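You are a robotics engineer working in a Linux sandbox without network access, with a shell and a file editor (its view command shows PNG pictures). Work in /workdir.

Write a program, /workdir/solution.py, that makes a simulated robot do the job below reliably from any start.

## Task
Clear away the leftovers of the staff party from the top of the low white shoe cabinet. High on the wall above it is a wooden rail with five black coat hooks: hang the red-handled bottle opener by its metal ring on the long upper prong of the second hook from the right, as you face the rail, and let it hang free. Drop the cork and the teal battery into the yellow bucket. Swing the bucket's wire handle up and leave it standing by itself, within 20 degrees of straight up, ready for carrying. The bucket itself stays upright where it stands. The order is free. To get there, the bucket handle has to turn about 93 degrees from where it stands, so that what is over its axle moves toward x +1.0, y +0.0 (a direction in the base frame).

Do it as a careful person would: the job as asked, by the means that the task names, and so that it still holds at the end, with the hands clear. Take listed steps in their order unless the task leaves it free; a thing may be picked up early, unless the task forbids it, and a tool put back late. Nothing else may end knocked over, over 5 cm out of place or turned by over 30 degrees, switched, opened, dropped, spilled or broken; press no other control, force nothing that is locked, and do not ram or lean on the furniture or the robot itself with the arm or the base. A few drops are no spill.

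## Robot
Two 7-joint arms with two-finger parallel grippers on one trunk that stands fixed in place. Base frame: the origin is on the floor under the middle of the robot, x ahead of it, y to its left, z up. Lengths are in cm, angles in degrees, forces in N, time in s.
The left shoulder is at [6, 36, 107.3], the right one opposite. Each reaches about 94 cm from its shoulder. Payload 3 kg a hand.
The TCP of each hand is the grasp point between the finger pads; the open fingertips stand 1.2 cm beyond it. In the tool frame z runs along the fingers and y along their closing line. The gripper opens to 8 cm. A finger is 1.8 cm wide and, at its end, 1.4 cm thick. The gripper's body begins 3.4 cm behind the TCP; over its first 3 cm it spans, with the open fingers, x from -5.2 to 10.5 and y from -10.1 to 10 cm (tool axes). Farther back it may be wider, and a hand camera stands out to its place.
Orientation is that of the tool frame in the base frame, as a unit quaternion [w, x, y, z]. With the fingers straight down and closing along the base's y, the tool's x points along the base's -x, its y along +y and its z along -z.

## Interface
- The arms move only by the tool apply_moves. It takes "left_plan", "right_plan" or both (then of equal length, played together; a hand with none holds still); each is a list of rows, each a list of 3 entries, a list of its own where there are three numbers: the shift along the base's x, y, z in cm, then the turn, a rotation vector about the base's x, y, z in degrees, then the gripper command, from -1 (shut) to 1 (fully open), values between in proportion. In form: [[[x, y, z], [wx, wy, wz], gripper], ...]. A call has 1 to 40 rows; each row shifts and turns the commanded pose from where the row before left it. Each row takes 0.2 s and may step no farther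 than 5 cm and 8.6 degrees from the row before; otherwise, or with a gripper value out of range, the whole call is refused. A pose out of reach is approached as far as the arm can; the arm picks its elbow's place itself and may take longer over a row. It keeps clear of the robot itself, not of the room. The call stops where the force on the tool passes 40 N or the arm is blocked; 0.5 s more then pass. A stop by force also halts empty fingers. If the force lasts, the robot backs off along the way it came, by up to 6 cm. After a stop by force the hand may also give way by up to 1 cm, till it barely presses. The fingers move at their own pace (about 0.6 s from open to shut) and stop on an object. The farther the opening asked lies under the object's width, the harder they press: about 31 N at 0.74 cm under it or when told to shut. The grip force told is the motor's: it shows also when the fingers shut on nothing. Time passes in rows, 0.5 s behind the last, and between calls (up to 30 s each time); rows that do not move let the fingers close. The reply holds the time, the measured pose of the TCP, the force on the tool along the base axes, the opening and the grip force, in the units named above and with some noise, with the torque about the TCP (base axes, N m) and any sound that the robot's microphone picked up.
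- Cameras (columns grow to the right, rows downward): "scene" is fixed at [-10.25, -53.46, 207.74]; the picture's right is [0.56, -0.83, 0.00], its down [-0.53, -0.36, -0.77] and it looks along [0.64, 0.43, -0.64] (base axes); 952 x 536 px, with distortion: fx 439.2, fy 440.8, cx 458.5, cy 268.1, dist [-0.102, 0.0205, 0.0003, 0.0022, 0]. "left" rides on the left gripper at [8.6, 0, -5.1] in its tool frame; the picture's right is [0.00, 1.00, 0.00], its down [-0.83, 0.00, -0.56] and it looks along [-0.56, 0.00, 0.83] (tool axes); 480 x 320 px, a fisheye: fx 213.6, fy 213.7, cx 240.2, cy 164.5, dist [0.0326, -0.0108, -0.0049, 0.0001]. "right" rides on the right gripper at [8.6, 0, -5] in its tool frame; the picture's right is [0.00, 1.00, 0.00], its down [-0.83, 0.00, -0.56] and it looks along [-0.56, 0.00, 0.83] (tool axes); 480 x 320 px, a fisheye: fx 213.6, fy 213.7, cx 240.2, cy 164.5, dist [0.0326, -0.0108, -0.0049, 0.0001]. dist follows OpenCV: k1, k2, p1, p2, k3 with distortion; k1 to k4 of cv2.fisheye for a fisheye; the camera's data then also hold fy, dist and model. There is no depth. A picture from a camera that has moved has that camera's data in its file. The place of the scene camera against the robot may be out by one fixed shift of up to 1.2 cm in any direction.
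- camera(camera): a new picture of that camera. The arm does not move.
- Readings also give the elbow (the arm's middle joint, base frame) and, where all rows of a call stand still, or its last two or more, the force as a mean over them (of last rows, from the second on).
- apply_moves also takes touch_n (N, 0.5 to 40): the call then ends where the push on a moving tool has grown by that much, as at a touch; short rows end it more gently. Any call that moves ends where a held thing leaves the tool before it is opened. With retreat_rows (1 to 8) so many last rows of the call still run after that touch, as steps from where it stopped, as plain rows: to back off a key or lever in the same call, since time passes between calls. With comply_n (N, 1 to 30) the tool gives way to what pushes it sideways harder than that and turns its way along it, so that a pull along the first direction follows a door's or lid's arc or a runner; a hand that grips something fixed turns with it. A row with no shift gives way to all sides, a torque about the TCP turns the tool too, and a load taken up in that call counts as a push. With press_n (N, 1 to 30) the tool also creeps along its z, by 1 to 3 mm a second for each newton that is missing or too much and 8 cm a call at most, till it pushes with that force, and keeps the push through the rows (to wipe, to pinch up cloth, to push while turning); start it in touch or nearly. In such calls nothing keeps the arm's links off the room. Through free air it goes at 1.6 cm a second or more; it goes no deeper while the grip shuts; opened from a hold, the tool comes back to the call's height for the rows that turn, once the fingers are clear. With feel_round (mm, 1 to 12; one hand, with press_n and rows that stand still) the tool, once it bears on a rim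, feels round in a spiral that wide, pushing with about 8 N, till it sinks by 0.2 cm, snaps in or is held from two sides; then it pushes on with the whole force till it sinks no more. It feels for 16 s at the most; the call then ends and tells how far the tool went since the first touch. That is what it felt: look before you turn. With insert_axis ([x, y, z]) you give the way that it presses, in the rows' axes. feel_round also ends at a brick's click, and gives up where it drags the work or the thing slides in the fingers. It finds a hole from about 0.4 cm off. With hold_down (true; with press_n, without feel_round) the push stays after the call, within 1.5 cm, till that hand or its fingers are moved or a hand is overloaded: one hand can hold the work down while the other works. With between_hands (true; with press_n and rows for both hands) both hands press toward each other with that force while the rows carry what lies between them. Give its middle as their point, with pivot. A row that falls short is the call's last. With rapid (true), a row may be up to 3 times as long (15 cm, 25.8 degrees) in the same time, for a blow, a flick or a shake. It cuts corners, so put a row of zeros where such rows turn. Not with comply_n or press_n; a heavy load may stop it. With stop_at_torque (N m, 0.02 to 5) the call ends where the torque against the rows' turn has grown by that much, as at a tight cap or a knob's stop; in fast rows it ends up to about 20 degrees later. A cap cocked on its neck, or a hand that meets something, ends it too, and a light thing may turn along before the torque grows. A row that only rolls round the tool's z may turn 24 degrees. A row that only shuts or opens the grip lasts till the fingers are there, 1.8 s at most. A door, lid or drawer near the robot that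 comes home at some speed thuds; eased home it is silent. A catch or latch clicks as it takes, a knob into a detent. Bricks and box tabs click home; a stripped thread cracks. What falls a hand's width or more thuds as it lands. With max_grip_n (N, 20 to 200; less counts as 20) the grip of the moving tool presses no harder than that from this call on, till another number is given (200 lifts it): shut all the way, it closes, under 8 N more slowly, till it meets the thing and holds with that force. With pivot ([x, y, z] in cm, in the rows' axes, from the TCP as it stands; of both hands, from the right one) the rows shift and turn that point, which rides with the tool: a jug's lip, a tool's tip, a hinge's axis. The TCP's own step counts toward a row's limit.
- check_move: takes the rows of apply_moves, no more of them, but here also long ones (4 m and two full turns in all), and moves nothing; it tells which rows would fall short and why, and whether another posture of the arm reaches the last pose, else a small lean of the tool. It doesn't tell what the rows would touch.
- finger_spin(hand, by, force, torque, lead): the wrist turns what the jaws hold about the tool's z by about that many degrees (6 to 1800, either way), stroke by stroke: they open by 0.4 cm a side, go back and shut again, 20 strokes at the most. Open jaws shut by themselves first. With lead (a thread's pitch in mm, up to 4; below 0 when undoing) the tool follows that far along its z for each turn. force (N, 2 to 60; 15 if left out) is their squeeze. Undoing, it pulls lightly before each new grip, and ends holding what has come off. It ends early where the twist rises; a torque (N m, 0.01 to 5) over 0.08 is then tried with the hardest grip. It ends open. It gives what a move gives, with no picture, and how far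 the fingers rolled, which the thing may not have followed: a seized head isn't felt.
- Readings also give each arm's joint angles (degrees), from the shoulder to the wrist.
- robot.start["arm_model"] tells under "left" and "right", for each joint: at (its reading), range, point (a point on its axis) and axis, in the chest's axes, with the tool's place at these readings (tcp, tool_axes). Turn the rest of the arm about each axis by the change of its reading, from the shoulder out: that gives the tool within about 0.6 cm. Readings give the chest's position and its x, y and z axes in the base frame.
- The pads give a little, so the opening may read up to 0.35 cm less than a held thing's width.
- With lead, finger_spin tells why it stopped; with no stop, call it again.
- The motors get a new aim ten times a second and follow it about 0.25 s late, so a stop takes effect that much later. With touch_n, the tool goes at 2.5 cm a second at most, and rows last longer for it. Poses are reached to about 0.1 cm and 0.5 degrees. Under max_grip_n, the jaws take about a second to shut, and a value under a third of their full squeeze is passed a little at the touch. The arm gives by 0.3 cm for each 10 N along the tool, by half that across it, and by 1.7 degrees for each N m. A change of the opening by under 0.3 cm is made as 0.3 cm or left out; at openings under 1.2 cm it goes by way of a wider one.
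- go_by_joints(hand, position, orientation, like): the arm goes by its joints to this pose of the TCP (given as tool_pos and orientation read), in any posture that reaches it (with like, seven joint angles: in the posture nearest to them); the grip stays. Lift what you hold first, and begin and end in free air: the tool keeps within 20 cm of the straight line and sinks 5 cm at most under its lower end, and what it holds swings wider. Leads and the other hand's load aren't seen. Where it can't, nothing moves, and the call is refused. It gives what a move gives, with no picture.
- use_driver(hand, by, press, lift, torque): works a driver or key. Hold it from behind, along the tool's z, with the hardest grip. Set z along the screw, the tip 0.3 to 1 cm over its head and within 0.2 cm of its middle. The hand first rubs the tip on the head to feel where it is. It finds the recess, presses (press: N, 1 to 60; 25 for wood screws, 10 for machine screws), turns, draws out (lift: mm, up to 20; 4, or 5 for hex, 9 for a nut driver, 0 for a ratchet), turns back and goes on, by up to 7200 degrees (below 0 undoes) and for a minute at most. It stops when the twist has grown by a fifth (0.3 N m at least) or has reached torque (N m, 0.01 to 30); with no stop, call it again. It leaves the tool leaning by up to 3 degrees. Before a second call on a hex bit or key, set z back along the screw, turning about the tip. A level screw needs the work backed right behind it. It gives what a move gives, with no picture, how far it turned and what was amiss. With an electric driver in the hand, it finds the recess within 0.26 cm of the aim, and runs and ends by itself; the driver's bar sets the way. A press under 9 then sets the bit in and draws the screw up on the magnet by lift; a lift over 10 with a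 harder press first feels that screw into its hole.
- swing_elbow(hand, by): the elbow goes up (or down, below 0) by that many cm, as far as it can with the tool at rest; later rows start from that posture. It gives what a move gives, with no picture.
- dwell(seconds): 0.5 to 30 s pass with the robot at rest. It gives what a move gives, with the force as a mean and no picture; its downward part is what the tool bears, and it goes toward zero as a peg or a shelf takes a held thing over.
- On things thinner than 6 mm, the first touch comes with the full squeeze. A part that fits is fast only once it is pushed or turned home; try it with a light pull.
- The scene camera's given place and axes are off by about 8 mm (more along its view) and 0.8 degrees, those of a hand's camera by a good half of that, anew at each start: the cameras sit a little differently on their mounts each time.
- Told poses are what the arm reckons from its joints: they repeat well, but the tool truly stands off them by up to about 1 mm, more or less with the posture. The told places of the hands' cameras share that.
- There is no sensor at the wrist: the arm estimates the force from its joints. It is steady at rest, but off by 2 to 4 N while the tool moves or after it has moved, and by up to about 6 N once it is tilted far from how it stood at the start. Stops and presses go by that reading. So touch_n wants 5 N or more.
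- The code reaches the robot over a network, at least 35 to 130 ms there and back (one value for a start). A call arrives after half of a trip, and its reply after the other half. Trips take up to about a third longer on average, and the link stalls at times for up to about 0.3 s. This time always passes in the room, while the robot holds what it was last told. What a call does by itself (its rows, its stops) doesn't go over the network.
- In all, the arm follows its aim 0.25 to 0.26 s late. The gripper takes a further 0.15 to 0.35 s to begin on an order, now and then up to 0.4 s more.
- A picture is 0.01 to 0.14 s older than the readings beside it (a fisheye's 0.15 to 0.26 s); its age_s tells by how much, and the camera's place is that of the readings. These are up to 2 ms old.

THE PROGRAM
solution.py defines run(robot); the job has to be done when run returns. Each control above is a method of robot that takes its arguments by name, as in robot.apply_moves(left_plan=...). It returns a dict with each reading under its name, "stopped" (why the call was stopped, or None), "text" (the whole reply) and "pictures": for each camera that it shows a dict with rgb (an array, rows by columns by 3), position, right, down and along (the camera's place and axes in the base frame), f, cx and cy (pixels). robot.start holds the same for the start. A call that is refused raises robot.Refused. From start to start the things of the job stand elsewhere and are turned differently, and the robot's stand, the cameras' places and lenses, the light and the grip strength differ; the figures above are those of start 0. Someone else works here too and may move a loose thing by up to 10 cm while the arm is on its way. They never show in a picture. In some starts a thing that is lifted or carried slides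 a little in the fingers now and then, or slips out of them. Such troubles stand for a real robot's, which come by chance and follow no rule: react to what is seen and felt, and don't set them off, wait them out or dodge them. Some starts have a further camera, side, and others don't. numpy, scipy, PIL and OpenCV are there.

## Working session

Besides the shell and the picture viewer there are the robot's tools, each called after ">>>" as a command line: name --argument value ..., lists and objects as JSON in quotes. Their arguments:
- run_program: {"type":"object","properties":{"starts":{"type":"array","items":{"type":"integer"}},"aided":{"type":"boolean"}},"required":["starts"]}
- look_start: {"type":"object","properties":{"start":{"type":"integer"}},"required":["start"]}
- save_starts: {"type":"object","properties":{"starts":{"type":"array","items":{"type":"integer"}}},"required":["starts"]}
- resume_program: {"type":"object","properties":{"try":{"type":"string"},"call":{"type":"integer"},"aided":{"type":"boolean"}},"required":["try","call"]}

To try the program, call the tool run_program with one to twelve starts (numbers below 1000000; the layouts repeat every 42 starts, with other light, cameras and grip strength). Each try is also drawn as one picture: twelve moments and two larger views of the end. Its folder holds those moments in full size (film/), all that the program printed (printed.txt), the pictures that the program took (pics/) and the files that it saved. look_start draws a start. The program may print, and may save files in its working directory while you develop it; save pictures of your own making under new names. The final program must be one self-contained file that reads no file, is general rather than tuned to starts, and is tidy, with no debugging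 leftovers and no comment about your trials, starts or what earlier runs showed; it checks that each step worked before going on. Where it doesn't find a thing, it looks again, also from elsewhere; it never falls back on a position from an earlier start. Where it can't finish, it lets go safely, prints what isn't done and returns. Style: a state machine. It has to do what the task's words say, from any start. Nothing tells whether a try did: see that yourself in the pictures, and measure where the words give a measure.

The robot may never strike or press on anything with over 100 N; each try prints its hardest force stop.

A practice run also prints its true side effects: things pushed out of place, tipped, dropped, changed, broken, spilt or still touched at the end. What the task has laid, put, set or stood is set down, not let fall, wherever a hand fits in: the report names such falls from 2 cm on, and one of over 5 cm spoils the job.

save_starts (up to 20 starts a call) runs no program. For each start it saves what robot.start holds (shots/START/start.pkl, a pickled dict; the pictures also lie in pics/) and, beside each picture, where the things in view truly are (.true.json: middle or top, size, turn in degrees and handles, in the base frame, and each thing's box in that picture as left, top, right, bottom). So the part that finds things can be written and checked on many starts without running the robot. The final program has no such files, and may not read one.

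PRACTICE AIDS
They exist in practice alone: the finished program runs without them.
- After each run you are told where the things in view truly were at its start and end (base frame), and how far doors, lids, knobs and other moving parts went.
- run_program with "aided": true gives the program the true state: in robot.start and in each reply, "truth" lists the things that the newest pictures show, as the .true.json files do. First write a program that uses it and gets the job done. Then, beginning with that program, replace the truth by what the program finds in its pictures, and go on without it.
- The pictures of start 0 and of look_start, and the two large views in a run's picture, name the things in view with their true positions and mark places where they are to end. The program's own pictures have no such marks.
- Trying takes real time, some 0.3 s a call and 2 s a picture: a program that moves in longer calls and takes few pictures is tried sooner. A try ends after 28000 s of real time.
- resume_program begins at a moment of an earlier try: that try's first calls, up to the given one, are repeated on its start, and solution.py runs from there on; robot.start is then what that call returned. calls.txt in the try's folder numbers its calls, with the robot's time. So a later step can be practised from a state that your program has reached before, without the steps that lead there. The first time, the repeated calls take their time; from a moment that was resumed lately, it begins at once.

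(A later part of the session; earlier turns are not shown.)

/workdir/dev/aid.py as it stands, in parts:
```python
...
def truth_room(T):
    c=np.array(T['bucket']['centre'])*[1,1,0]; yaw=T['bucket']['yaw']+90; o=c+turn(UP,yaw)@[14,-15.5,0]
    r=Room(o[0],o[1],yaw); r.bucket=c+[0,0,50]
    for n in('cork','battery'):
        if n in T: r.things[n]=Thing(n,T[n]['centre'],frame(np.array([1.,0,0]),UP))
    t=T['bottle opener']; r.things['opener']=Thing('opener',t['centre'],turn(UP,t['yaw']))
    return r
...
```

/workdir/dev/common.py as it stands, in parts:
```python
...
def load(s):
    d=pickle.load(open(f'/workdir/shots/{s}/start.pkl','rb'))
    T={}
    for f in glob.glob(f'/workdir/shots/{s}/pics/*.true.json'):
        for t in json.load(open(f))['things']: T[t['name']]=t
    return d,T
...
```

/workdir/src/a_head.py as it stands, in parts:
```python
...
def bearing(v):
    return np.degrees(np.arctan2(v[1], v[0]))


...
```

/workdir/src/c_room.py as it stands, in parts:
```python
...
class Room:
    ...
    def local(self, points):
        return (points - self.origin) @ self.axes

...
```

>>> run_program --starts '[1,2,3,5,6,7]' --aided true

```text
start 1: the program ran to its end; ended at 334 s after 178 calls; force stops 0; side effects: none; picture: runs/012_start1/film.png
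truly, at the start (base frame, cm): bottle opener middle [23.8, -88.8, 51.2], turned 44.0 degrees; fourth coat hooks hook top [35.7, -83.8, 166.8], turned -135.0 degrees; battery middle [21.1, -65.7, 52.4], turned 32.0 degrees; bucket middle [49.5, -56.6, 63.2], turned -135.0 degrees; cork middle [23.9, -80.9, 51.7], turned 81.0 degrees; bucket handle middle [40.1, -47.2, 73.8], turned to 93.0 degrees (shut 93.0, open -93.0); entrance door middle [39.9, 54.0, 99.9], turned to 0.0 degrees (shut 0.0, open 100.0)
truly, at the end (base frame, cm): bottle opener middle [34.1, -81.7, 161.1], turned -47.0 degrees; fourth coat hooks hook top [35.7, -83.8, 166.8], turned -135.0 degrees; battery middle [52.5, -52.1, 51.7], turned -28.0 degrees; bucket middle [49.8, -56.6, 63.2], turned -135.0 degrees; cork middle [42.4, -56.1, 51.5], turned 84.0 degrees; bucket handle middle [49.7, -56.5, 87.8], turned to 0.5 degrees (shut 93.0, open -93.0); entrance door middle [39.9, 54.0, 99.9], turned to 0.0 degrees (shut 0.0, open 100.0)
truly, parts that move: bucket handle turns from 93 (shut) to -93 (open) degrees: 93 at the start, 0.5 to 93 on the way, 0.5 at the end; entrance door turns from 0 (shut) to 100 (open) degrees: 0 at the start, 0 to 0 on the way, 0 at the end; shoe cabinet flap turns from 0 (shut) to 90 (open) degrees: -0 at the start, -0 to -0 on the way, -0 at the end; key cabinet door turns from 0 (shut) to 105 (open) degrees: 0 at the start, 0 to 0 on the way, 0 at the end
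4] grasp opener right
[105|178s|cpu 24] hang opener right
      plan threading_poses right ('1.8', [-5.5, 50.1, 0.7], [-9, -40, -34, 109, -46, 18, -156])
hang: no clear way for the right arm
[105|178s|cpu 29] recover opener right
[106|187s|cpu 29] hang opener right
      plan threading_poses right ('1.8', [-4.9, 49.7, 0.8], [-8, -40, -35, 109, -46, 19, -157])
hang: no clear way for the right arm
[106|187s|cpu 34] recover opener right
[107|194s|cpu 34] hang opener right
      plan threading_poses right ('1.8', [-5.7, 50.0, 1.7], [-9, -40, -34, 109, -46, 18, -156])
hang: no clear way for the right arm
[107|194s|cpu 38] recover opener right
[108|201s|cpu 38] hang opener right
      plan threading_poses right ('1.8', [-6.9, 49.3, 3.0], [-9, -40, -34, 109, -45, 19, -155])
hang: no clear way for the right arm
[108|201s|cpu 43] recover opener right
[109|208s|cpu 43] lay_down opener right
      plan laying_places right ('2.8', [-25.2, -23.2, 11.8], [-89, 70, 2, 102, 28, 40, 10])
      stop: stopped in row 9 (right hand): the force on the tool changed by as much as was asked; the commanded pose now l [ 0.8 -3.1  0.4]
[114|218s|cpu 44] locate opener right
      see opener 1 err [-0.05 -0.1  -0.37] -1
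      see opener 2 err [-0.07 -0.01 -0.37] -1
      see opener 2 err [-0.07 -0.01 -0.37] -1
[121|227s|cpu 46] reach opener right
      plan opener_grasps right ('3.6', [-1.0, 0.0, 34.0, -4.6, 0.7], [-89, 70, 2, 102, 28, 40, 10])
      see opener 1 err [-0.04  0.02 -0.37] -0
[125|232s|cpu 47] grasp opener right
[129|241s|cpu 47] hang opener right
      plan threading_poses right ('1.7', [-5.1, 49.5, 1.0], [-8, -40, -34, 109, -46, 19, -156])
      held [6.57 0.08 7.61] was [7.39 0.03 6.57] [ 0.1  -0.11 -0.12]
      plan threading_poses right ('1.3', [-4.1, 49.5, 1.5], [-4, -42, -40, 113, -47, 3, -153])
      held [6.59 0.08 7.68] was [6.57 0.08 7.61] [-0.03 -0.05  0.05]
      stop: stopped in row 5 (right hand): the force on the tool changed by as much as was asked; the commanded pose now l [-1.1  0.3  1.1]
[145|268s|cpu 50] check_hook opener right
[149|274s|cpu 51] swing handle right
      bucket 1 ('err', array([ 0.03, -0.02]))
      bucket 2 ('err', array([ 0.02, -0.06]))
      bail [134.26  93.  ] 93.0
      plan swings right ('0.9', [28.4, 71.8, -4.4, -0.8], [40, 44, -24, 152, -122, 52, 20])
[168|318s|cpu 55] check_handle handle right
      bucket 1 ('err', array([-0.01, -0.18]))
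      bail [134.26   1.  ] 0.5
[173|328s|cpu 56] finish None right
END calls 176 cpu 56

start 2: the program crashed; ended at 88 s after 48 calls; force stops 0; side effects: none; picture: runs/012_start2/film.png
truly, at the start (base frame, cm): bottle opener middle [56.0, 2.4, 51.2], turned 161.0 degrees; fourth coat hooks hook top [74.5, -4.0, 166.8], turned -90.0 degrees; battery middle [69.0, 7.2, 52.4], turned 120.0 degrees; bucket middle [65.0, 25.0, 63.2], turned -90.0 degrees; cork middle [72.3, -21.3, 51.7], turned -23.0 degrees; bucket handle middle [51.7, 25.0, 73.8], turned to 93.0 degrees (shut 93.0, open -93.0)
truly, at the end (base frame, cm): bottle opener middle [56.0, 2.4, 51.2], turned 161.0 degrees; fourth coat hooks hook top [74.5, -4.0, 166.8], turned -90.0 degrees; battery middle [65.3, 26.6, 51.7], turned -165.0 degrees; bucket middle [64.9, 25.2, 63.2], turned -90.0 degrees; cork middle [72.3, -21.3, 51.7], turned -23.0 degrees; bucket handle middle [51.6, 25.1, 73.8], turned to 93.0 degrees (shut 93.0, open -93.0)
truly, parts that move: bucket handle turns from 93 (shut) to -93 (open) degrees: 93 at the start, 93 to 93 on the way, 93 at the end; shoe cabinet flap turns from 0 (shut) to 90 (open) degrees: -0 at the start, -0 to -0 on the way, -0 at the end
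[0|0s|cpu 1] orient None None
      bucket 2 ('err', array([0.2, 0.4]))
      see battery 2 err [-0.02 -0.49  0.  ] up 1.0
      see cork 2 err [ 0.2  -0.36 -0.5 ] up 0.0
      see opener 2 err [ 0.04 -0.08 -0.37] 0
      room err [0.56 0.72] 0.2 ['battery', 'cork', 'opener']
[0|0s|cpu 2] survey None None
      bucket 2 ('err', array([0.75, 0.31]))
      see battery 2 err [ 0.33 -0.31  0.  ] up 1.0
      see cork 2 err [ 0.12 -0.27  0.05] up 1.0
      see opener 2 err [ 0.47 -0.4  -0.37] -0
      room err [0.86 0.06] 0.2 ['battery', 'cork', 'opener']
[8|13s|cpu 4] locate battery right
      see battery 1 err [-0.16 -0.07  0.  ] up 1.0
      see battery 2 err [ 0.   -0.01  0.  ] up 1.0
      see battery 2 err [ 0.   -0.01  0.  ] up 1.0
      see cork None (2)
      see opener 2 err [-0.01 -0.09 -0.37] 0
[17|27s|cpu 6] reach battery right
      plan cylinder_grasps right ('4.6', [-102.8, -2.2, -32.4, 1.0, 0.4], [28, 98, 12, 43, 36, 21, -86])
      plan cylinder_grasps left ('1.9', [49.6, 2.0, 39.6, 1.6, 0.2], [41, 89, -16, 59, -41, 38, -54])
      see battery 1 err [-0.12 -0.05  0.  ] up 1.0
[30|53s|cpu 12] grasp battery left
[34|61s|cpu 12] drop battery left
      plan dropping_places left ('0.7', [115.6, 8.1, 6.0, 18.0, 0.8, 4.3], [15, 45, -4, 110, -17, 23, -37])
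      bucket 1 ('err', array([0.  , 0.12]))
[43|79s|cpu 13] check_bucket battery left
      bucket 1 ('err', array([0.03, 0.15]))
      plan Eyes left None
      plan Eyes right None
check_bucket: no place to look from
[46|82s|cpu 16] recover battery left
[48|88s|cpu 16] locate battery left
Traceback (most recent call last):
  File "solution.py", line 1686, in run
    _run(robot); print('END calls',_n[0],'cpu %.0f'%_time.process_time())
    ~~~~^^^^^^^
  File "solution.py", line 1605, in run
    Job(robot).run()
    ~~~~~~~~~~~~~~^^
  File "solution.py", line 1177, in run
    state = state()
  File "solution.py", line 1650, in g
    r=f(self)
  File "solution.py", line 1289, in locate
    for place, distance in [(known.centre, 26)] * bool(known) + [(place, 40) for place in places]:
                             ^^^^^^^^^^^^
AttributeError: 'NoneType' object has no attribute 'centre'

start 3: the program crashed; ended at 60 s after 38 calls; force stops 0; side effects: none; picture: runs/012_start3/film.png
truly, at the start (base frame, cm): bottle opener middle [73.9, -43.9, 51.2], turned 52.0 degrees; fourth coat hooks hook top [79.5, -34.0, 166.8], turned -90.0 degrees; battery middle [59.6, -52.5, 52.4], turned 5.0 degrees; bucket middle [70.0, -5.0, 63.2], turned -90.0 degrees; cork middle [64.9, -52.4, 51.7], turned -121.0 degrees; bucket handle middle [56.7, -5.0, 73.8], turned to 93.0 degrees (shut 93.0, open -93.0); key cabinet door middle [60.1, 49.8, 148.0], turned to 0.0 degrees (shut 0.0, open 105.0)
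truly, at the end (base frame, cm): bottle opener middle [73.9, -43.9, 51.2], turned 52.0 degrees; fourth coat hooks hook top [79.5, -34.0, 166.8], turned -90.0 degrees; battery middle [64.4, -11.8, 52.8], turned -111.0 degrees; bucket middle [69.9, -5.1, 63.2], turned -90.0 degrees; cork middle [64.9, -52.4, 51.7], turned -121.0 degrees; bucket handle middle [56.7, -5.1, 73.8], turned to 93.0 degrees (shut 93.0, open -93.0); key cabinet door middle [60.1, 49.8, 148.0], turned to 0.0 degrees (shut 0.0, open 105.0)
truly, parts that move: bucket handle turns from 93 (shut) to -93 (open) degrees: 93 at the start, 93 to 93 on the way, 93 at the end; key cabinet door turns from 0 (shut) to 105 (open) degrees: 0 at the start, 0 to 0 on the way, 0 at the end; shoe cabinet flap turns from 0 (shut) to 90 (open) degrees: -0 at the start, -0 to -0 on the way, -0 at the end
[0|0s|cpu 1] orient None None
      bucket 2 ('err', array([ 0.1, -0. ]))
      see battery 2 err [-0.47 -0.37  0.  ] up 1.0
      see cork 2 err [-0.72 -0.38  0.05] up 1.0
      see opener 2 err [-3.65 -4.34 -0.37] -175
      room err [-0.14  0.49] 0.0 ['battery', 'cork', 'opener']
[0|0s|cpu 2] survey None None
      bucket 2 ('err', array([ 0.09, -0.18]))
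      see battery 2 err [-0.17 -0.4   0.  ] up 1.0
      see cork 2 err [-0.27 -0.26  0.05] up 1.0
      see opener 2 err [-3.18 -4.44 -0.37] -176
      room err [0.34 0.07] 0.0 ['battery', 'cork', 'opener']
[7|11s|cpu 4] locate battery right
      see battery 1 err [-0.14 -0.11  0.  ] up 1.0
      see battery 2 err [-0.1  -0.13  0.  ] up 1.0
      see battery 2 err [-0.1  -0.13  0.  ] up 1.0
      see cork 2 err [-0.14 -0.2   0.05] up 1.0
      see opener 2 err [-0.11 -0.14 -0.37] 0
[13|18s|cpu 6] reach battery right
      plan cylinder_grasps right ('0.1', [-145.8, 0.3, -0.9, 1.5, 0.0], [-18, 70, 1, 100, 1, 9, -53])
      see battery 1 err [-0.21 -0.13  0.  ] up 1.0
      plan cylinder_grasps right ('0.1', [-133.4, 0.5, -2.9, 1.5, 0.0], [-15, 71, 3, 98, -3, 10, -57])
      see battery 1 err [-0.16 -0.07  0.  ] up 1.0
[20|27s|cpu 8] grasp battery right
[24|34s|cpu 8] drop battery right
      plan dropping_places right ('0.7', [-115.7, 3.5, 10.8, -148.6, 0.6, 5.6], [26, 65, 1, 68, -6, 58, -35])
      bucket 1 ('err', array([-0.11, -0.28]))
[33|52s|cpu 9] check_bucket battery right
      bucket 1 ('err', array([ 0.08, -0.29]))
      plan Eyes right None
      plan Eyes left None
check_bucket: no place to look from
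[36|55s|cpu 11] recover battery right
[38|60s|cpu 11] locate battery right
Traceback (most recent call last):
  File "solution.py", line 1686, in run
    _run(robot); print('END calls',_n[0],'cpu %.0f'%_time.process_time())
    ~~~~^^^^^^^
  File "solution.py", line 1605, in run
    Job(robot).run()
    ~~~~~~~~~~~~~~^^
  File "solution.py", line 1177, in run
    state = state()
  File "solution.py", line 1650, in g
    r=f(self)
  File "solution.py", line 1289, in locate
    for place, distance in [(known.centre, 26)] * bool(known) + [(place, 40) for place in places]:
                             ^^^^^^^^^^^^
AttributeError: 'NoneType' object has no attribute 'centre'

start 5: the program crashed; ended at 111 s after 66 calls; force stops 0; side effects: none; picture: runs/012_start5/film.png
truly, at the start (base frame, cm): bottle opener middle [81.4, -34.1, 51.2], turned -90.0 degrees; battery middle [76.5, -22.7, 52.4], turned -124.0 degrees; bucket middle [70.0, 5.0, 63.2], turned -90.0 degrees; cork middle [69.3, -37.8, 51.7], turned -26.0 degrees; bucket handle middle [56.7, 5.0, 73.8], turned to 93.0 degrees (shut 93.0, open -93.0); key cabinet door middle [60.1, 59.8, 148.0], turned to 0.0 degrees (shut 0.0, open 105.0)
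truly, at the end (base frame, cm): bottle opener middle [81.4, -34.1, 51.2], turned -90.0 degrees; battery middle [70.8, 7.6, 51.7], turned -153.0 degrees; bucket middle [70.0, 5.0, 63.2], turned -90.0 degrees; cork middle [69.4, -1.3, 52.1], turned 90.0 degrees; bucket handle middle [56.7, 5.0, 73.8], turned to 93.0 degrees (shut 93.0, open -93.0); key cabinet door middle [60.1, 59.8, 148.0], turned to 0.0 degrees (shut 0.0, open 105.0)
truly, parts that move: bucket handle turns from 93 (shut) to -93 (open) degrees: 93 at the start, 93 to 93 on the way, 93 at the end; key cabinet door turns from 0 (shut) to 105 (open) degrees: 0 at the start, 0 to 0 on the way, 0 at the end; shoe cabinet flap turns from 0 (shut) to 90 (open) degrees: -0 at the start, -0 to -0 on the way, -0 at the end
['battery', 'cork', 'opener']
[7|11s|cpu 4] locate battery right
      see battery 1 err [-0.09 -0.06  0.  ] up 1.0
      see battery 2 err [-0.04  0.    0.  ] up 1.0
      see battery 2 err [-0.04  0.    0.  ] up 1.0
      see cork 2 err [0.01 0.13 0.05] up 1.0
      see opener 2 err [ 0.05  0.04 -0.37] 0
[14|22s|cpu 6] reach battery right
      plan cylinder_grasps right ('0.4', [180.0, -0.4, -14.4, 1.5, 0.0], [10, 87, 0, 63, -10, 16, 20])
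      see battery 1 err [-0.11 -0.04  0.  ] up 1.0
[21|33s|cpu 7] grasp battery right
[25|41s|cpu 7] drop battery right
      plan dropping_places right ('0.7', [146.4, 10.2, 2.8, 44.2, 1.0, 4.4], [30, 68, 2, 65, 7, 39, 59])
      bucket 1 ('err', array([-0.14,  0.17]))
[35|61s|cpu 9] check_bucket battery right
      bucket 1 ('err', array([-0.14,  0.23]))
[38|64s|cpu 9] locate cork right
      see cork 1 err [-0.16 -0.04  0.05] up 1.0
      see cork 2 err [-0.09 -0.09  0.05] up 1.0
      see cork 2 err [-0.09 -0.09  0.05] up 1.0
      see opener 2 err [ 0.4   5.16 -0.37] 172
[44|72s|cpu 11] reach cork right
      plan cylinder_grasps right ('0.9', [-154.8, 0.0, 1.3, 1.1, 0.2], [-1, 78, 0, 80, -1, 23, -26])
      see cork 1 err [-0.12 -0.04  0.05] up 1.0
[48|77s|cpu 12] grasp cork right
[52|85s|cpu 12] drop cork right
      plan dropping_places right ('0.7', [-99.3, -10.7, 2.8, -19.7, 0.9, 3.7], [35, 66, -2, 68, -12, 41, -38])
      bucket 1 ('err', array([-0.04, -0.08]))
[61|102s|cpu 13] check_bucket cork right
      bucket 1 ('err', array([ 0.09, -0.02]))
      plan Eyes right None
      plan Eyes left None
check_bucket: no place to look from
[64|105s|cpu 16] recover cork right
[66|110s|cpu 16] locate cork right
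Traceback (most recent call last):
  File "solution.py", line 1686, in run
    _run(robot); print('END calls',_n[0],'cpu %.0f'%_time.process_time())
    ~~~~^^^^^^^
  File "solution.py", line 1605, in run
    Job(robot).run()
    ~~~~~~~~~~~~~~^^
  File "solution.py", line 1177, in run
    state = state()
  File "solution.py", line 1650, in g
    r=f(self)
  File "solution.py", line 1289, in locate
    for place, distance in [(known.centre, 26)] * bool(known) + [(place, 40) for place in places]:
                             ^^^^^^^^^^^^
AttributeError: 'NoneType' object has no attribute 'centre'

start 6: the program ran to its end; ended at 317 s after 191 calls; force stops 0; side effects: none; picture: runs/012_start6/film.png
truly, at the start (base frame, cm): bottle opener middle [78.0, 20.0, 51.2], turned 141.0 degrees; fourth coat hooks hook top [73.2, 39.2, 166.8], turned -45.0 degrees; battery middle [61.2, 36.2, 52.4], turned 59.0 degrees; bucket middle [46.0, 53.0, 63.2], turned -45.0 degrees; cork middle [56.3, 25.3, 51.7], turned -178.0 degrees; bucket handle middle [36.6, 43.6, 73.8], turned to 93.0 degrees (shut 93.0, open -93.0)
truly, at the end (base frame, cm): bottle opener middle [71.8, 37.2, 161.1], turned 27.0 degrees; fourth coat hooks hook top [73.2, 39.2, 166.8], turned -45.0 degrees; battery middle [44.9, 54.6, 51.7], turned 120.0 degrees; bucket middle [45.7, 52.9, 63.2], turned -45.0 degrees; cork middle [46.2, 45.7, 51.5], turned -173.0 degrees; bucket handle middle [36.3, 43.5, 73.8], turned to 93.0 degrees (shut 93.0, open -93.0)
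truly, parts that move: bucket handle turns from 93 (shut) to -93 (open) degrees: 93 at the start, 93 to 93 on the way, 93 at the end; shoe cabinet flap turns from 0 (shut) to 90 (open) degrees: -0 at the start, -0 to -0 on the way, -0 at the end
'3.4', [-0.6, 0.1, -0.5, -3.0, 0.8], [22, 87, -13, 63, 25, 32, -39])
      plan opener_grasps right None
      see opener 1 err [-0.09 -0.12 -0.37] -1
[107|169s|cpu 24] grasp opener left
[111|177s|cpu 24] lay_down opener left
      plan laying_places left ('3.1', [-22.9, -9.5, -22.9], [31, 80, -15, 80, -7, 48, -32])
      stop: stopped in row 8 (left hand): the force on the tool changed by as much as was asked; the commanded pose now li [-0.3 -0.3  1.4]
[116|187s|cpu 24] locate opener left
      see opener 1 err [-0.19 -0.04 -0.37] -1
      see opener 2 err [-0.14  0.02 -0.37] -1
      see opener 2 err [-0.14  0.02 -0.37] -1
[123|196s|cpu 26] reach opener left
      plan opener_grasps left ('3.6', [-1.0, -0.0, 33.9, -4.6, 0.7], [31, 79, -15, 81, -7, 48, -32])
      see opener 1 err [-0.14  0.01 -0.37] -0
[127|202s|cpu 27] grasp opener left
[131|210s|cpu 27] hang opener left
      plan threading_poses left ('1.4', [-1.0, 49.6, -0.5], [-13, -1, 27, 74, -77, 60, -110])
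      held [7.03 0.04 7.1 ] was [7.43 0.15 6.69] [ 0.16  0.15 -0.36]
      stop: stopped in row 6 (left hand): the force on the tool changed by as much as was asked; the commanded pose now li [-1.4  0.1  2.5]
[144|235s|cpu 29] check_hook opener left
[148|240s|cpu 30] swing handle left
      bucket 1 ('err', array([-0.17, -0.04]))
      bucket 2 ('err', array([-0.17, -0.  ]))
      bail [-133.07   93.  ] 93.0
      plan swings left None
      plan swings right None
swing: the handle is out of reach
[157|254s|cpu 34] recover handle left
[159|262s|cpu 34] swing handle left
      bucket 1 ('err', array([-0.29, -0.1 ]))
      bucket 2 ('err', array([-0.32, -0.06]))
      bail [-133.57   93.  ] 93.0
      plan swings left None
      plan swings right None
swing: the handle is out of reach
[167|271s|cpu 39] recover handle left
[169|279s|cpu 39] swing handle left
      bucket 1 ('err', array([-0.24, -0.07]))
      bucket 2 ('err', array([-0.27, -0.01]))
      bail [-133.07   93.  ] 93.0
      plan swings left None
      plan swings right None
swing: the handle is out of reach
[177|290s|cpu 44] recover handle left
[179|296s|cpu 44] swing handle left
      bucket 1 ('err', array([-0.18, -0.04]))
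      bucket 2 ('err', array([-0.18, -0.01]))
      bail [-133.07   93.  ] 93.0
      plan swings left None
      plan swings right None
swing: the handle is out of reach
[187|306s|cpu 49] recover handle left
[189|313s|cpu 49] finish None left
Not done: the bucket's handle does not stand up.
END calls 191 cpu 49

start 7: the program ran to its end; ended at 582 s after 340 calls; force stops 0; side effects: none; picture: runs/012_start7/film.png
truly, at the start (base frame, cm): bottle opener middle [78.2, -38.2, 51.2], turned -70.0 degrees; fourth coat hooks hook top [79.5, -29.0, 166.8], turned -90.0 degrees; battery middle [60.0, -27.9, 52.4], turned -177.0 degrees; bucket middle [70.0, 0.0, 63.2], turned -90.0 degrees; cork middle [58.6, -48.8, 51.7], turned -170.0 degrees; bucket handle middle [56.7, 0.0, 73.8], turned to 93.0 degrees (shut 93.0, open -93.0); key cabinet door middle [60.1, 54.8, 148.0], turned to 0.0 degrees (shut 0.0, open 105.0)
truly, at the end (base frame, cm): bottle opener middle [78.3, -37.3, 51.1], turned -89.0 degrees; fourth coat hooks hook top [79.5, -29.0, 166.8], turned -90.0 degrees; battery middle [68.5, -2.7, 51.7], turned 174.0 degrees; bucket middle [70.4, -0.3, 63.2], turned -90.0 degrees; cork middle [76.6, -4.0, 51.5], turned -123.0 degrees; bucket handle middle [70.1, -0.3, 87.8], turned to 1.3 degrees (shut 93.0, open -93.0); key cabinet door middle [60.1, 54.8, 148.0], turned to 0.0 degrees (shut 0.0, open 105.0)
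truly, parts that move: bucket handle turns from 93 (shut) to -93 (open) degrees: 93 at the start, 1.3 to 93 on the way, 1.3 at the end; key cabinet door turns from 0 (shut) to 105 (open) degrees: 0 at the start, 0 to 0 on the way, 0 at the end; shoe cabinet flap turns from 0 (shut) to 90 (open) degrees: -0 at the start, -0 to -0 on the way, -0 at the end
ener right
      plan dragging_poses right ('0.6', [-171.0, -0.1, -19.0, -2.3], [0, 89, 2, 61, 7, 11, -16])
      stop: stopped in row 13 (right hand): the force on the tool changed by as much as was asked; the commanded pose now  [ 1.9 -1.3  2.5]
[272|452s|cpu 62] locate opener right
      see opener 1 err [ 0.13 -0.16 -0.27] 2
      see opener 2 err [ 0.18  0.02 -0.27] 1
      see opener 2 err [ 0.18  0.02 -0.27] 1
[278|460s|cpu 64] reach opener right
      plan opener_grasps right None
      plan opener_grasps right None
      plan opener_grasps left None
[278|460s|cpu 64] drag opener right
      plan dragging_poses right ('0.6', [-165.3, -0.1, -18.5, -2.2], [-3, 89, 5, 61, 3, 12, -21])
      stop: stopped in row 12 (right hand): the force on the tool changed by as much as was asked; the commanded pose now  [ 1.4 -0.6  1.1]
[285|475s|cpu 65] locate opener right
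      see opener 1 err [ 0.1  -0.09 -0.27] 1
      see opener 2 err [ 0.12  0.08 -0.27] 1
      see opener 2 err [ 0.12  0.08 -0.27] 1
[291|483s|cpu 68] reach opener right
      plan opener_grasps right None
      plan opener_grasps right None
      plan opener_grasps left None
[291|483s|cpu 68] drag opener right
      plan dragging_poses right ('0.6', [-166.6, -0.2, -16.9, -2.2], [-1, 89, 2, 60, 6, 15, -20])
      stop: stopped in row 12 (right hand): the force on the tool changed by as much as was asked; the commanded pose now  [ 1.6 -0.3 -0.6]
[300|503s|cpu 69] locate opener right
      see opener 1 err [ 0.16 -0.05 -0.27] 2
      see opener 2 err [ 0.18  0.13 -0.27] 1
      see opener 2 err [ 0.18  0.13 -0.27] 1
[306|510s|cpu 71] reach opener right
      plan opener_grasps right None
      plan opener_grasps right None
      plan opener_grasps left None
[306|510s|cpu 71] drag opener right
      plan dragging_poses right ('0.6', [-166.0, 0.1, -18.0, -2.3], [-2, 89, 4, 61, 4, 13, -21])
      stop: stopped in row 12 (right hand): the force on the tool changed by as much as was asked; the commanded pose now  [ 1.2 -0.4  2.1]
[313|526s|cpu 72] swing handle right
      bucket 1 ('err', array([-0.07,  0.01]))
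      bucket 2 ('err', array([-0.02,  0.03]))
      bail [180.63  93.  ] 93.0
      plan swings right ('1.0', [28.8, 69.9, -2.2, -1.0], [55, 49, -10, 114, -122, 45, -13])
[333|568s|cpu 76] check_handle handle right
      bucket 1 ('err', array([0.06, 0.13]))
      bail [-179.37    2.  ] 1.3
[338|577s|cpu 76] finish None right
Not done: the opener does not hang on its hook.
END calls 340 cpu 76
```

```bash
cd /workdir && for s in 2 3 5; do ls runs/012_start$s/pics | grep png | tail -1; done; cat dev/mont.py; python3 dev/mont.py /tmp/m.png 3 480 runs/012_start2/pics/$(ls runs/012_start2/pics | grep png | tail -1) runs/012_start3/pics/$(ls runs/012_start3/pics | grep png | tail -1) runs/012_start5/pics/$(ls runs/012_start5/pics | grep png | tail -1); cat dev/tv5.py dev/tv.py dev/fake.py; grep -n -A3 "drag opener" runs/012_start7/printed.txt | cut -c1-200 | head -40
```

```text
059_left.png
045_right.png
082_right.png
import sys,cv2,numpy as np
def mont(files,out,cols=3,w=None):
    ims=[cv2.imread(f) if isinstance(f,str) else f for f in files]
    if w: ims=[cv2.resize(i,(w,int(i.shape[0]*w/i.shape[1])),interpolation=cv2.INTER_AREA if w<i.shape[1] else cv2.INTER_CUBIC) for i in ims]
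    H=max(i.shape[0] for i in ims);W=max(i.shape[1] for i in ims)
    rows=(len(ims)+cols-1)//cols
    M=np.zeros((rows*H,cols*W,3),np.uint8)
    for k,i in enumerate(ims):
        M[(k//cols)*H:(k//cols)*H+i.shape[0],(k%cols)*W:(k%cols)*W+i.shape[1]]=i
    cv2.imwrite(out,M)
if __name__=='__main__':
    mont(sys.argv[4:],sys.argv[1],int(sys.argv[2]),int(sys.argv[3]) or None)
import sys; sys.path.insert(0,'dev')
from tv import *
from mont import mont
from s4 import grid as ggrid
def runpic(run,s,n,h='right'):
    d,T=load(s); m=find_mount(d['pictures'][h],*toolpose(d,h))
    return Picture(loadpic(f'runs/{run}/pics/{n:03d}_{h}.png'),m,white_of(d['pictures'][h])),loadpic(f'runs/{run}/pics/{n:03d}_{h}.png')
def orth(pic,raw,o,ex,ey,xr,yr,res,gain=1.0,st=1):
    xs=np.arange(xr[0],xr[1],res); ys=np.arange(yr[0],yr[1],res)
    P=np.array(o)+xs[None,:,None]*np.array(ex)+ys[:,None,None]*np.array(ey); uv=pic.project(P).astype(np.float32)
    return ggrid(cv2.remap(raw['rgb'],uv[...,0],uv[...,1],cv2.INTER_CUBIC)*gain,xr,yr,res,st)
if __name__=='__main__':
    ims=[]
    for run,s,n,c,yaw in(('004_start0',0,34,[60.4,-31.4,51.15],-122),('004_start0',0,32,[60.4,-31.4,51.15],-122),('007_start11',11,28,[70.9,-41.9,51.15],-66),('007_start11',11,32,[70.9,-41.9,51.15],-66)):
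        pic,raw=runpic(run,s,n); print(pic.position-c)
        ims.append(orth(pic,raw,c,heading(yaw),heading(yaw-90),(-8.5,8.5),(-3.5,3.5),0.02,0.85))
    mont(ims,'/tmp/m.png',2)
import sys,time; sys.path.insert(0,'dev')
from fake import *
exec(''.join(open(f'src/{n}.py').read() for n in('a_head','b_arm','c_room','d_body','e_see','f_plans'))+open('dev/aid.py').read())
def toolpose(d,h):
    w,x,y,z=d[h+'_orientation']; return np.array(d[h+'_tool_pos']),Rotation.from_quat([x,y,z,w]).as_matrix()
if __name__=='__main__':
    S=[];A=[]
    for s in range(46):
        d,T=load(s)
        for h in HANDS:
            p,R=toolpose(d,h); pic=Picture(d['pictures'][h]); pads=p+(PAD_MIDDLE*[[1,-1,1],[1,1,1]])@R.T
            seen=find_pads(pic,pic.project(pads))
            if seen is None: print('no pads',s,h); continue
            S.append(seen); A.append(np.r_[(pic.position-p)@R,(pic.axes@R).ravel()])
    S=np.array(S);A=np.array(A); print(S.mean(0),S.std(0),pic.project(pads)); print(A.mean(0).round(3).tolist(),A.std(0).round(3).tolist())
    print('sep',np.diff(S,axis=1).mean(0),np.diff(S,axis=1).std(0))
    cam=A.mean(0)[:3]; ax=A.mean(0)[3:].reshape(3,3)
    for r in pic.ray(S.mean(0))@pic.axes.T@ax:
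        for y in(4.3,4.45,4.6): print(cam+r*(np.sign(r[1])*y-cam[1])/r[1])
import sys; sys.path.insert(0,'/workdir/dev')
from common import *
class Fake:
    class Refused(Exception): pass
    def __init__(s,n,ns):
        d,T=load(n); s.start=d; d['truth']=list(T.values()); s.ns=ns; s.arms={h:ns['Arm'](d,h) for h in('left','right')}
        s.q={h:a.home.copy() for h,a in s.arms.items()}; s.w={'left':8.,'right':8.}; s.t=0; s.stop=None
    def reply(s):
        r={'stopped':s.stop,'clock':round(s.t,1),'truth':s.start['truth'],'pictures':s.start['pictures'],'text':''}; s.stop=None
        for h,a in s.arms.items():
            p,R=a.pose(s.q[h]); r[h+'_tool_pos']=p[0].tolist(); r[h+'_orientation']=np.roll(Rot.from_matrix(R[0]).as_quat(),1).tolist()
            r[h+'_joint angles']=np.degrees(s.q[h]).tolist(); r[h+'_width']=s.w[h]; r[h+'_ft_force']=[0,0,0]
        return r
    def go_by_joints(s,hand,position,orientation,like):
        s.t+=0.8+np.abs(np.radians(like)-s.q[hand]).max(); s.q[hand]=np.radians(like); return s.reply()
    def apply_moves(s,left_plan=None,right_plan=None,**k):
        for h,plan in(('left',left_plan),('right',right_plan)):
            if plan is None: continue
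            a=s.arms[h]; p,R=a.pose(s.q[h]); p=p[0];R=R[0]
            for d,w,g in plan:
                assert np.linalg.norm(d)<=5 and np.linalg.norm(w)<=8.6 and abs(g)<=1
                p=p+d; R=Rot.from_rotvec(w,degrees=True).as_matrix()@R; q,ok=a.solve(p[None],R[None],s.q[h]); s.q[h]=q[0]; s.w[h]=(g+1)*4; s.t+=0.2
        s.t+=0.5; return s.reply()
    def camera(s,camera): return s.reply()
    def dwell(s,seconds): return s.reply()
if __name__=='__main__':
    ns={}; exec(open('/workdir/solution.py').read(),ns); ns['run'](Fake(int(sys.argv[1]),ns))
52:[96|140s|cpu 21] drag opener right
53-      plan dragging_poses right ('0.4', [-161.4, 0.3, -14.1, -2.3], [-1, 88, 1, 61, 12, 18, -30])
54-      stop: stopped in row 13 (right hand): the force on the tool changed by as much as was asked; the commanded pose now  [ 0.1 -0.7  0.5]
55-[105|160s|cpu 22] locate opener right
--
63:[111|167s|cpu 25] drag opener right
64-      plan dragging_poses right ('0.4', [-163.4, -0.2, -13.8, -2.2], [0, 88, 1, 61, 9, 18, -25])
65-      stop: stopped in row 12 (right hand): the force on the tool changed by as much as was asked; the commanded pose now  [ 1.4 -0.9  0.6]
66-[120|186s|cpu 26] locate opener right
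--
74:[126|194s|cpu 29] drag opener right
75-      plan dragging_poses right ('0.4', [-163.9, -0.1, -14.6, -2.1], [0, 88, 1, 61, 9, 17, -25])
76-      stop: stopped in row 12 (right hand): the force on the tool changed by as much as was asked; the commanded pose now  [ 0.9 -1.6 -0.8]
77-[134|209s|cpu 30] locate opener right
--
85:[140|217s|cpu 32] drag opener right
86-      plan dragging_poses right ('0.4', [-168.2, -0.2, -16.1, -2.2], [0, 88, 1, 62, 8, 14, -19])
87-      stop: stopped in row 12 (right hand): the force on the tool changed by as much as was asked; the commanded pose now  [ 0.9 -1.4  1.4]
88-[149|235s|cpu 33] locate opener right
--
96:[155|243s|cpu 35] drag opener right
97-      plan dragging_poses right ('0.4', [-168.1, 0.3, -14.4, -2.2], [-1, 87, 2, 62, 5, 16, -17])
98-      stop: stopped in row 13 (right hand): the force on the tool changed by as much as was asked; the commanded pose now  [ 0.3 -0.4  1.5]
99-[162|258s|cpu 36] locate opener right
--
107:[168|266s|cpu 38] drag opener right
108-      plan dragging_poses right ('0.5', [-167.6, 0.2, -15.1, -2.0], [-1, 88, 2, 61, 6, 16, -19])
109-      stop: stopped in row 13 (right hand): the force on the tool changed by as much as was asked; the commanded pose now  [ 0.1 -0.9 -0.1]
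110-[175|281s|cpu 38] locate opener right
--
118:[181|288s|cpu 41] drag opener right
119-      plan dragging_poses right ('0.4', [-168.6, 0.6, -14.4, -2.4], [-1, 88, 2, 61, 5, 17, -17])
120-      stop: stopped in row 12 (right hand): the force on the tool changed by as much as was asked; the commanded pose now  [ 1.3 -1.7  1.7]
121-[190|308s|cpu 42] locate opener right
--
129:[196|316s|cpu 44] drag opener right
130-      plan dragging_poses right ('0.5', [-154.4, -0.3, -15.1, -2.0], [-1, 89, 2, 60, 13, 18, -38])
131-      stop: stopped in row 13 (right hand): the force on the tool changed by as much as was asked; the commanded pose now  [ 1.3 -1.3 -0.1]
132-[204|332s|cpu 45] locate opener right
--
```

View /tmp/m.png

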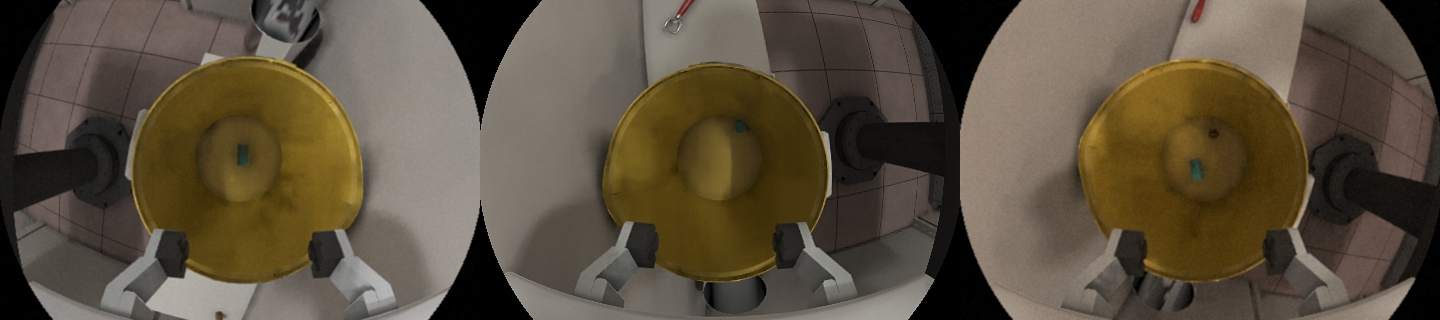

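```bash
cd /workdir && cat dev/common.py && python3 - <<'E'
import sys; sys.path.insert(0,'dev')
from tv import *
for s in range(42):
    d,T=load(s); r=truth_room(T)
    f=lambda n: '%s loc(%.0f,%.0f) R%.0f L%.0f'%(n[:3],*r.local(r.things[n].centre)[:2],*[np.hypot(*(r.things[n].centre[:2]-[6,y])) for y in(-36,36)]) if n in r.things else n+' ?'
    print(s,'yaw %.0f bucket (%.0f,%.0f)'%(r.yaw,*r.bucket[:2]),f('battery'),f('cork'),f('opener'),'oyaw %.0f'%((bearing(r.things['opener'].along)-r.yaw+180)%360-180))
E
```

```text
import pickle,json,glob,numpy as np,os,cv2
from scipy.spatial.transform import Rotation as Rot
def load(s):
    d=pickle.load(open(f'/workdir/shots/{s}/start.pkl','rb'))
    T={}
    for f in glob.glob(f'/workdir/shots/{s}/pics/*.true.json'):
        for t in json.load(open(f))['things']: T[t['name']]=t
    return d,T
def room(T):
    b=np.array(T['bucket']['centre']); a=np.radians(T['bucket']['yaw']+90)
    R=np.array([[np.cos(a),-np.sin(a),0],[np.sin(a),np.cos(a),0],[0,0,1]])
    return np.array([b[0],b[1],0]),R
def project(p,P):
    P=np.asarray(P,float); A=np.array([p['right'],p['down'],p['along']]); X=(P-np.array(p['position']))@A.T
    fy=p.get('fy',p['f']); m=p.get('model')
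    if m=='fisheye':
        r=np.hypot(X[...,0],X[...,1]); th=np.arctan2(r,X[...,2]); k=p['dist']
        td=th*(1+k[0]*th**2+k[1]*th**4+k[2]*th**6+k[3]*th**8); s=td/np.maximum(r,1e-9)
        return np.stack([p['cx']+p['f']*X[...,0]*s,p['cy']+fy*X[...,1]*s],-1)
    x=X[...,0]/X[...,2]; y=X[...,1]/X[...,2]
    if m=='radial':
        k1,k2,p1,p2,k3=p['dist']; r2=x*x+y*y; c=1+k1*r2+k2*r2**2+k3*r2**3
        x,y=x*c+2*p1*x*y+p2*(r2+2*x*x),y*c+p1*(r2+2*y*y)+2*p2*x*y
    return np.stack([p['cx']+p['f']*x,p['cy']+fy*y],-1)
def ray(p,uv):
    uv=np.asarray(uv,float); fy=p.get('fy',p['f']); m=p.get('model')
    x=(uv[...,0]-p['cx'])/p['f']; y=(uv[...,1]-p['cy'])/fy
    if m=='fisheye':
        td=np.hypot(x,y); th=td.copy(); k=p['dist']
        for _ in range(12): th=td/(1+k[0]*th**2+k[1]*th**4+k[2]*th**6+k[3]*th**8)
        s=np.sin(th)/np.maximum(td,1e-9); d=np.stack([x*s,y*s,np.cos(th)],-1)
    else:
        if m=='radial':
            k1,k2,p1,p2,k3=p['dist']; x0,y0=x,y
            for _ in range(20):
                r2=x*x+y*y; c=1+k1*r2+k2*r2**2+k3*r2**3
                x,y=(x0-2*p1*x*y-p2*(r2+2*x*x))/c,(y0-p1*(r2+2*y*y)-2*p2*x*y)/c
        d=np.stack([x,y,np.ones_like(x)],-1); d/=np.linalg.norm(d,axis=-1,keepdims=True)
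    return d@np.array([p['right'],p['down'],p['along']])
def loadpic(path):
    p=json.load(open(path.replace('.png','.json'))); p['rgb']=cv2.imread(path)[...,::-1].copy(); return p
def ortho(p,o,ex,ey,xr,yr,res):
    xs=np.arange(xr[0],xr[1],res); ys=np.arange(yr[0],yr[1],res)
    P=np.array(o)+xs[None,:,None]*np.array(ex)+ys[:,None,None]*np.array(ey)
    uv=project(p,P).astype(np.float32)
    return cv2.remap(p['rgb'],uv[...,0],uv[...,1],cv2.INTER_CUBIC)
0 yaw 0 bucket (70,5) bat loc(-18,-9) R63 L82 cor loc(-14,-33) R65 L102 ope loc(-24,-21) R55 L87 oyaw -122
1 yaw -45 bucket (50,-57) bat loc(-28,-11) R33 L103 cor loc(-15,-20) R48 L118 ope loc(-9,-25) R56 L126 oyaw 89
2 yaw 0 bucket (65,25) bat loc(-10,-2) R76 L69 cor loc(-7,-31) R68 L88 ope loc(-23,-7) R63 L60 oyaw 161
3 yaw 0 bucket (70,-5) bat loc(-24,-32) R56 L103 cor loc(-19,-32) R61 L106 ope loc(-10,-23) R68 L105 oyaw 52
4 yaw 0 bucket (65,25) bat loc(-4,-3) R81 L75 cor loc(-14,-21) R64 L75 ope loc(-5,-25) R71 L85 oyaw 116
5 yaw 0 bucket (70,5) bat loc(-8,-12) R72 L92 cor loc(-15,-27) R63 L97 ope loc(-3,-24) R75 L103 oyaw -90
6 yaw 45 bucket (46,53) bat loc(-15,-7) R91 L55 cor loc(-26,-11) R79 L51 ope loc(-15,-30) R91 L74 oyaw 96
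7 yaw 0 bucket (70,0) bat loc(-24,-12) R55 L84 cor loc(-25,-33) R54 L100 ope loc(-6,-23) R72 L104 oyaw -70
8 yaw 45 bucket (50,50) bat loc(-19,-16) R86 L64 cor loc(-26,-11) R80 L55 ope loc(-10,-14) R95 L67 oyaw 83
9 yaw 0 bucket (70,0) bat loc(-19,-24) R59 L96 cor loc(-4,-17) R74 L101 ope loc(-8,-27) R70 L105 oyaw 144
10 yaw 0 bucket (65,25) bat loc(-27,-32) R48 L74 cor loc(-4,-33) R70 L91 ope loc(-23,-16) R58 L66 oyaw 118
11 yaw 0 bucket (70,0) bat loc(-19,-18) R59 L91 cor loc(-18,-27) R60 L99 ope loc(-9,-26) R69 L104 oyaw -70
12 yaw 0 bucket (65,25) bat loc(-28,-19) R52 L64 cor loc(-2,-25) R73 L87 ope loc(-5,-12) R76 L78 oyaw -94
13 yaw 45 bucket (53,53) bat loc(-17,-8) R94 L62 cor loc(-28,-4) R83 L52 ope loc(-24,-24) R87 L70 oyaw -125
14 yaw 0 bucket (65,25) bat loc(-23,-12) R60 L63 cor loc(-18,-35) R56 L82 ope loc(-12,-16) R68 L75 oyaw 53
15 yaw 0 bucket (70,-5) bat loc(-3,-23) R76 L110 cor loc(-13,-13) R65 L95 ope loc(-12,-29) R67 L108 oyaw -64
16 yaw -45 bucket (50,-50) bat loc(-17,-28) R44 L115 cor loc(-12,-14) R43 L110 ope loc(-4,-12) R51 L116 oyaw 100
17 yaw 0 bucket (70,-5) bat loc(-28,-6) R51 L80 cor loc(-12,-15) R66 L97 ope loc(-12,-22) R66 L103 oyaw -180
18 yaw 0 bucket (70,-5) bat loc(-26,-20) R52 L92 cork ? ope loc(-8,-29) R71 L110 oyaw -176
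19 yaw 0 bucket (70,0) bat loc(-15,-12) R63 L90 cor loc(-27,-8) R53 L78 ope loc(-12,-23) R66 L99 oyaw -145
20 yaw 0 bucket (75,5) bat loc(-24,-7) R61 L80 cork ? ope loc(-7,-21) R76 L102 oyaw -144
21 yaw 0 bucket (70,0) bat loc(-18,-22) R60 L95 cor loc(-4,-25) R74 L106 ope loc(-8,-13) R70 L95 oyaw 28
22 yaw 45 bucket (46,53) bat loc(-18,-2) R89 L49 cor loc(-21,-8) R84 L52 ope loc(-15,-29) R91 L72 oyaw -59
23 yaw 45 bucket (50,50) bat loc(-28,-4) R78 L49 cor loc(-16,-14) R89 L64 ope loc(-15,-22) R90 L71 oyaw -19
24 yaw 0 bucket (75,15) bat loc(-20,-23) R65 L87 cor loc(-16,-6) R73 L79 ope loc(-10,-24) R74 L95 oyaw 84
25 yaw 0 bucket (70,20) bat loc(-24,-2) R66 L63 cor loc(-8,-25) R72 L90 ope loc(-6,-12) R77 L84 oyaw 135
26 yaw 0 bucket (70,-5) bat loc(-23,-4) R56 L82 cor loc(-11,-34) R69 L112 ope loc(-14,-21) R64 L100 oyaw 126
27 yaw 45 bucket (46,53) bat loc(-3,-5) R103 L63 cor loc(-10,-26) R96 L73 ope loc(-14,-11) R92 L59 oyaw -107
28 yaw 0 bucket (65,25) bat loc(-10,-3) R76 L69 cor loc(-7,-29) R68 L86 ope loc(-11,-14) R70 L74 oyaw 130
29 yaw 0 bucket (70,0) bat loc(-1,-19) R77 L104 cor loc(-11,-24) R67 L101 ope loc(-14,-13) R64 L90 oyaw 178
30 yaw 0 bucket (75,0) bat loc(-13,-29) R70 L106 cor loc(-7,-26) R76 L108 ope loc(-21,-19) R62 L94 oyaw 159
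31 yaw 0 bucket (70,0) bat loc(-10,-7) R70 L90 cor loc(-3,-28) R75 L109 ope loc(-10,-16) R68 L96 oyaw 179
32 yaw 0 bucket (65,25) bat loc(-2,-20) R76 L85 cor loc(-15,-6) R70 L66 ope loc(-12,-26) R64 L80 oyaw -101
33 yaw 0 bucket (75,15) bat loc(-26,-14) R61 L76 cor loc(-22,-23) R62 L85 ope loc(-8,-28) R76 L99 oyaw 47
34 yaw 45 bucket (50,50) bat loc(-24,-7) R82 L53 cor loc(-25,-15) R80 L60 ope loc(-18,-20) R88 L68 oyaw -93
35 yaw 0 bucket (75,-5) bat loc(-17,-9) R66 L93 cor loc(-15,-32) R70 L112 ope loc(-17,-16) R66 L98 oyaw 17
36 yaw 0 bucket (65,25) bat loc(-1,-3) R84 L78 cor loc(-21,-15) R61 L67 ope loc(-7,-16) R72 L78 oyaw -148
37 yaw 0 bucket (70,-5) bat loc(-20,-14) R58 L92 cor loc(-12,-33) R68 L111 ope loc(-4,-8) R74 L98 oyaw 85
38 yaw 0 bucket (75,-5) bat loc(-7,-11) R76 L102 cor loc(-22,-25) R61 L101 ope loc(-18,-33) R67 L111 oyaw -13
39 yaw 0 bucket (65,25) bat loc(-7,-26) R68 L84 cor loc(-16,-16) R65 L71 ope loc(-24,-21) R55 L69 oyaw 175
40 yaw 45 bucket (50,50) bat loc(-8,-7) R97 L63 cor loc(-6,-26) R100 L79 ope loc(-24,-23) R81 L67 oyaw -73
41 yaw 0 bucket (70,20) bat loc(-26,-16) R58 L71 cor loc(-21,-29) R59 L83 ope loc(-14,-10) R71 L76 oyaw -45
```

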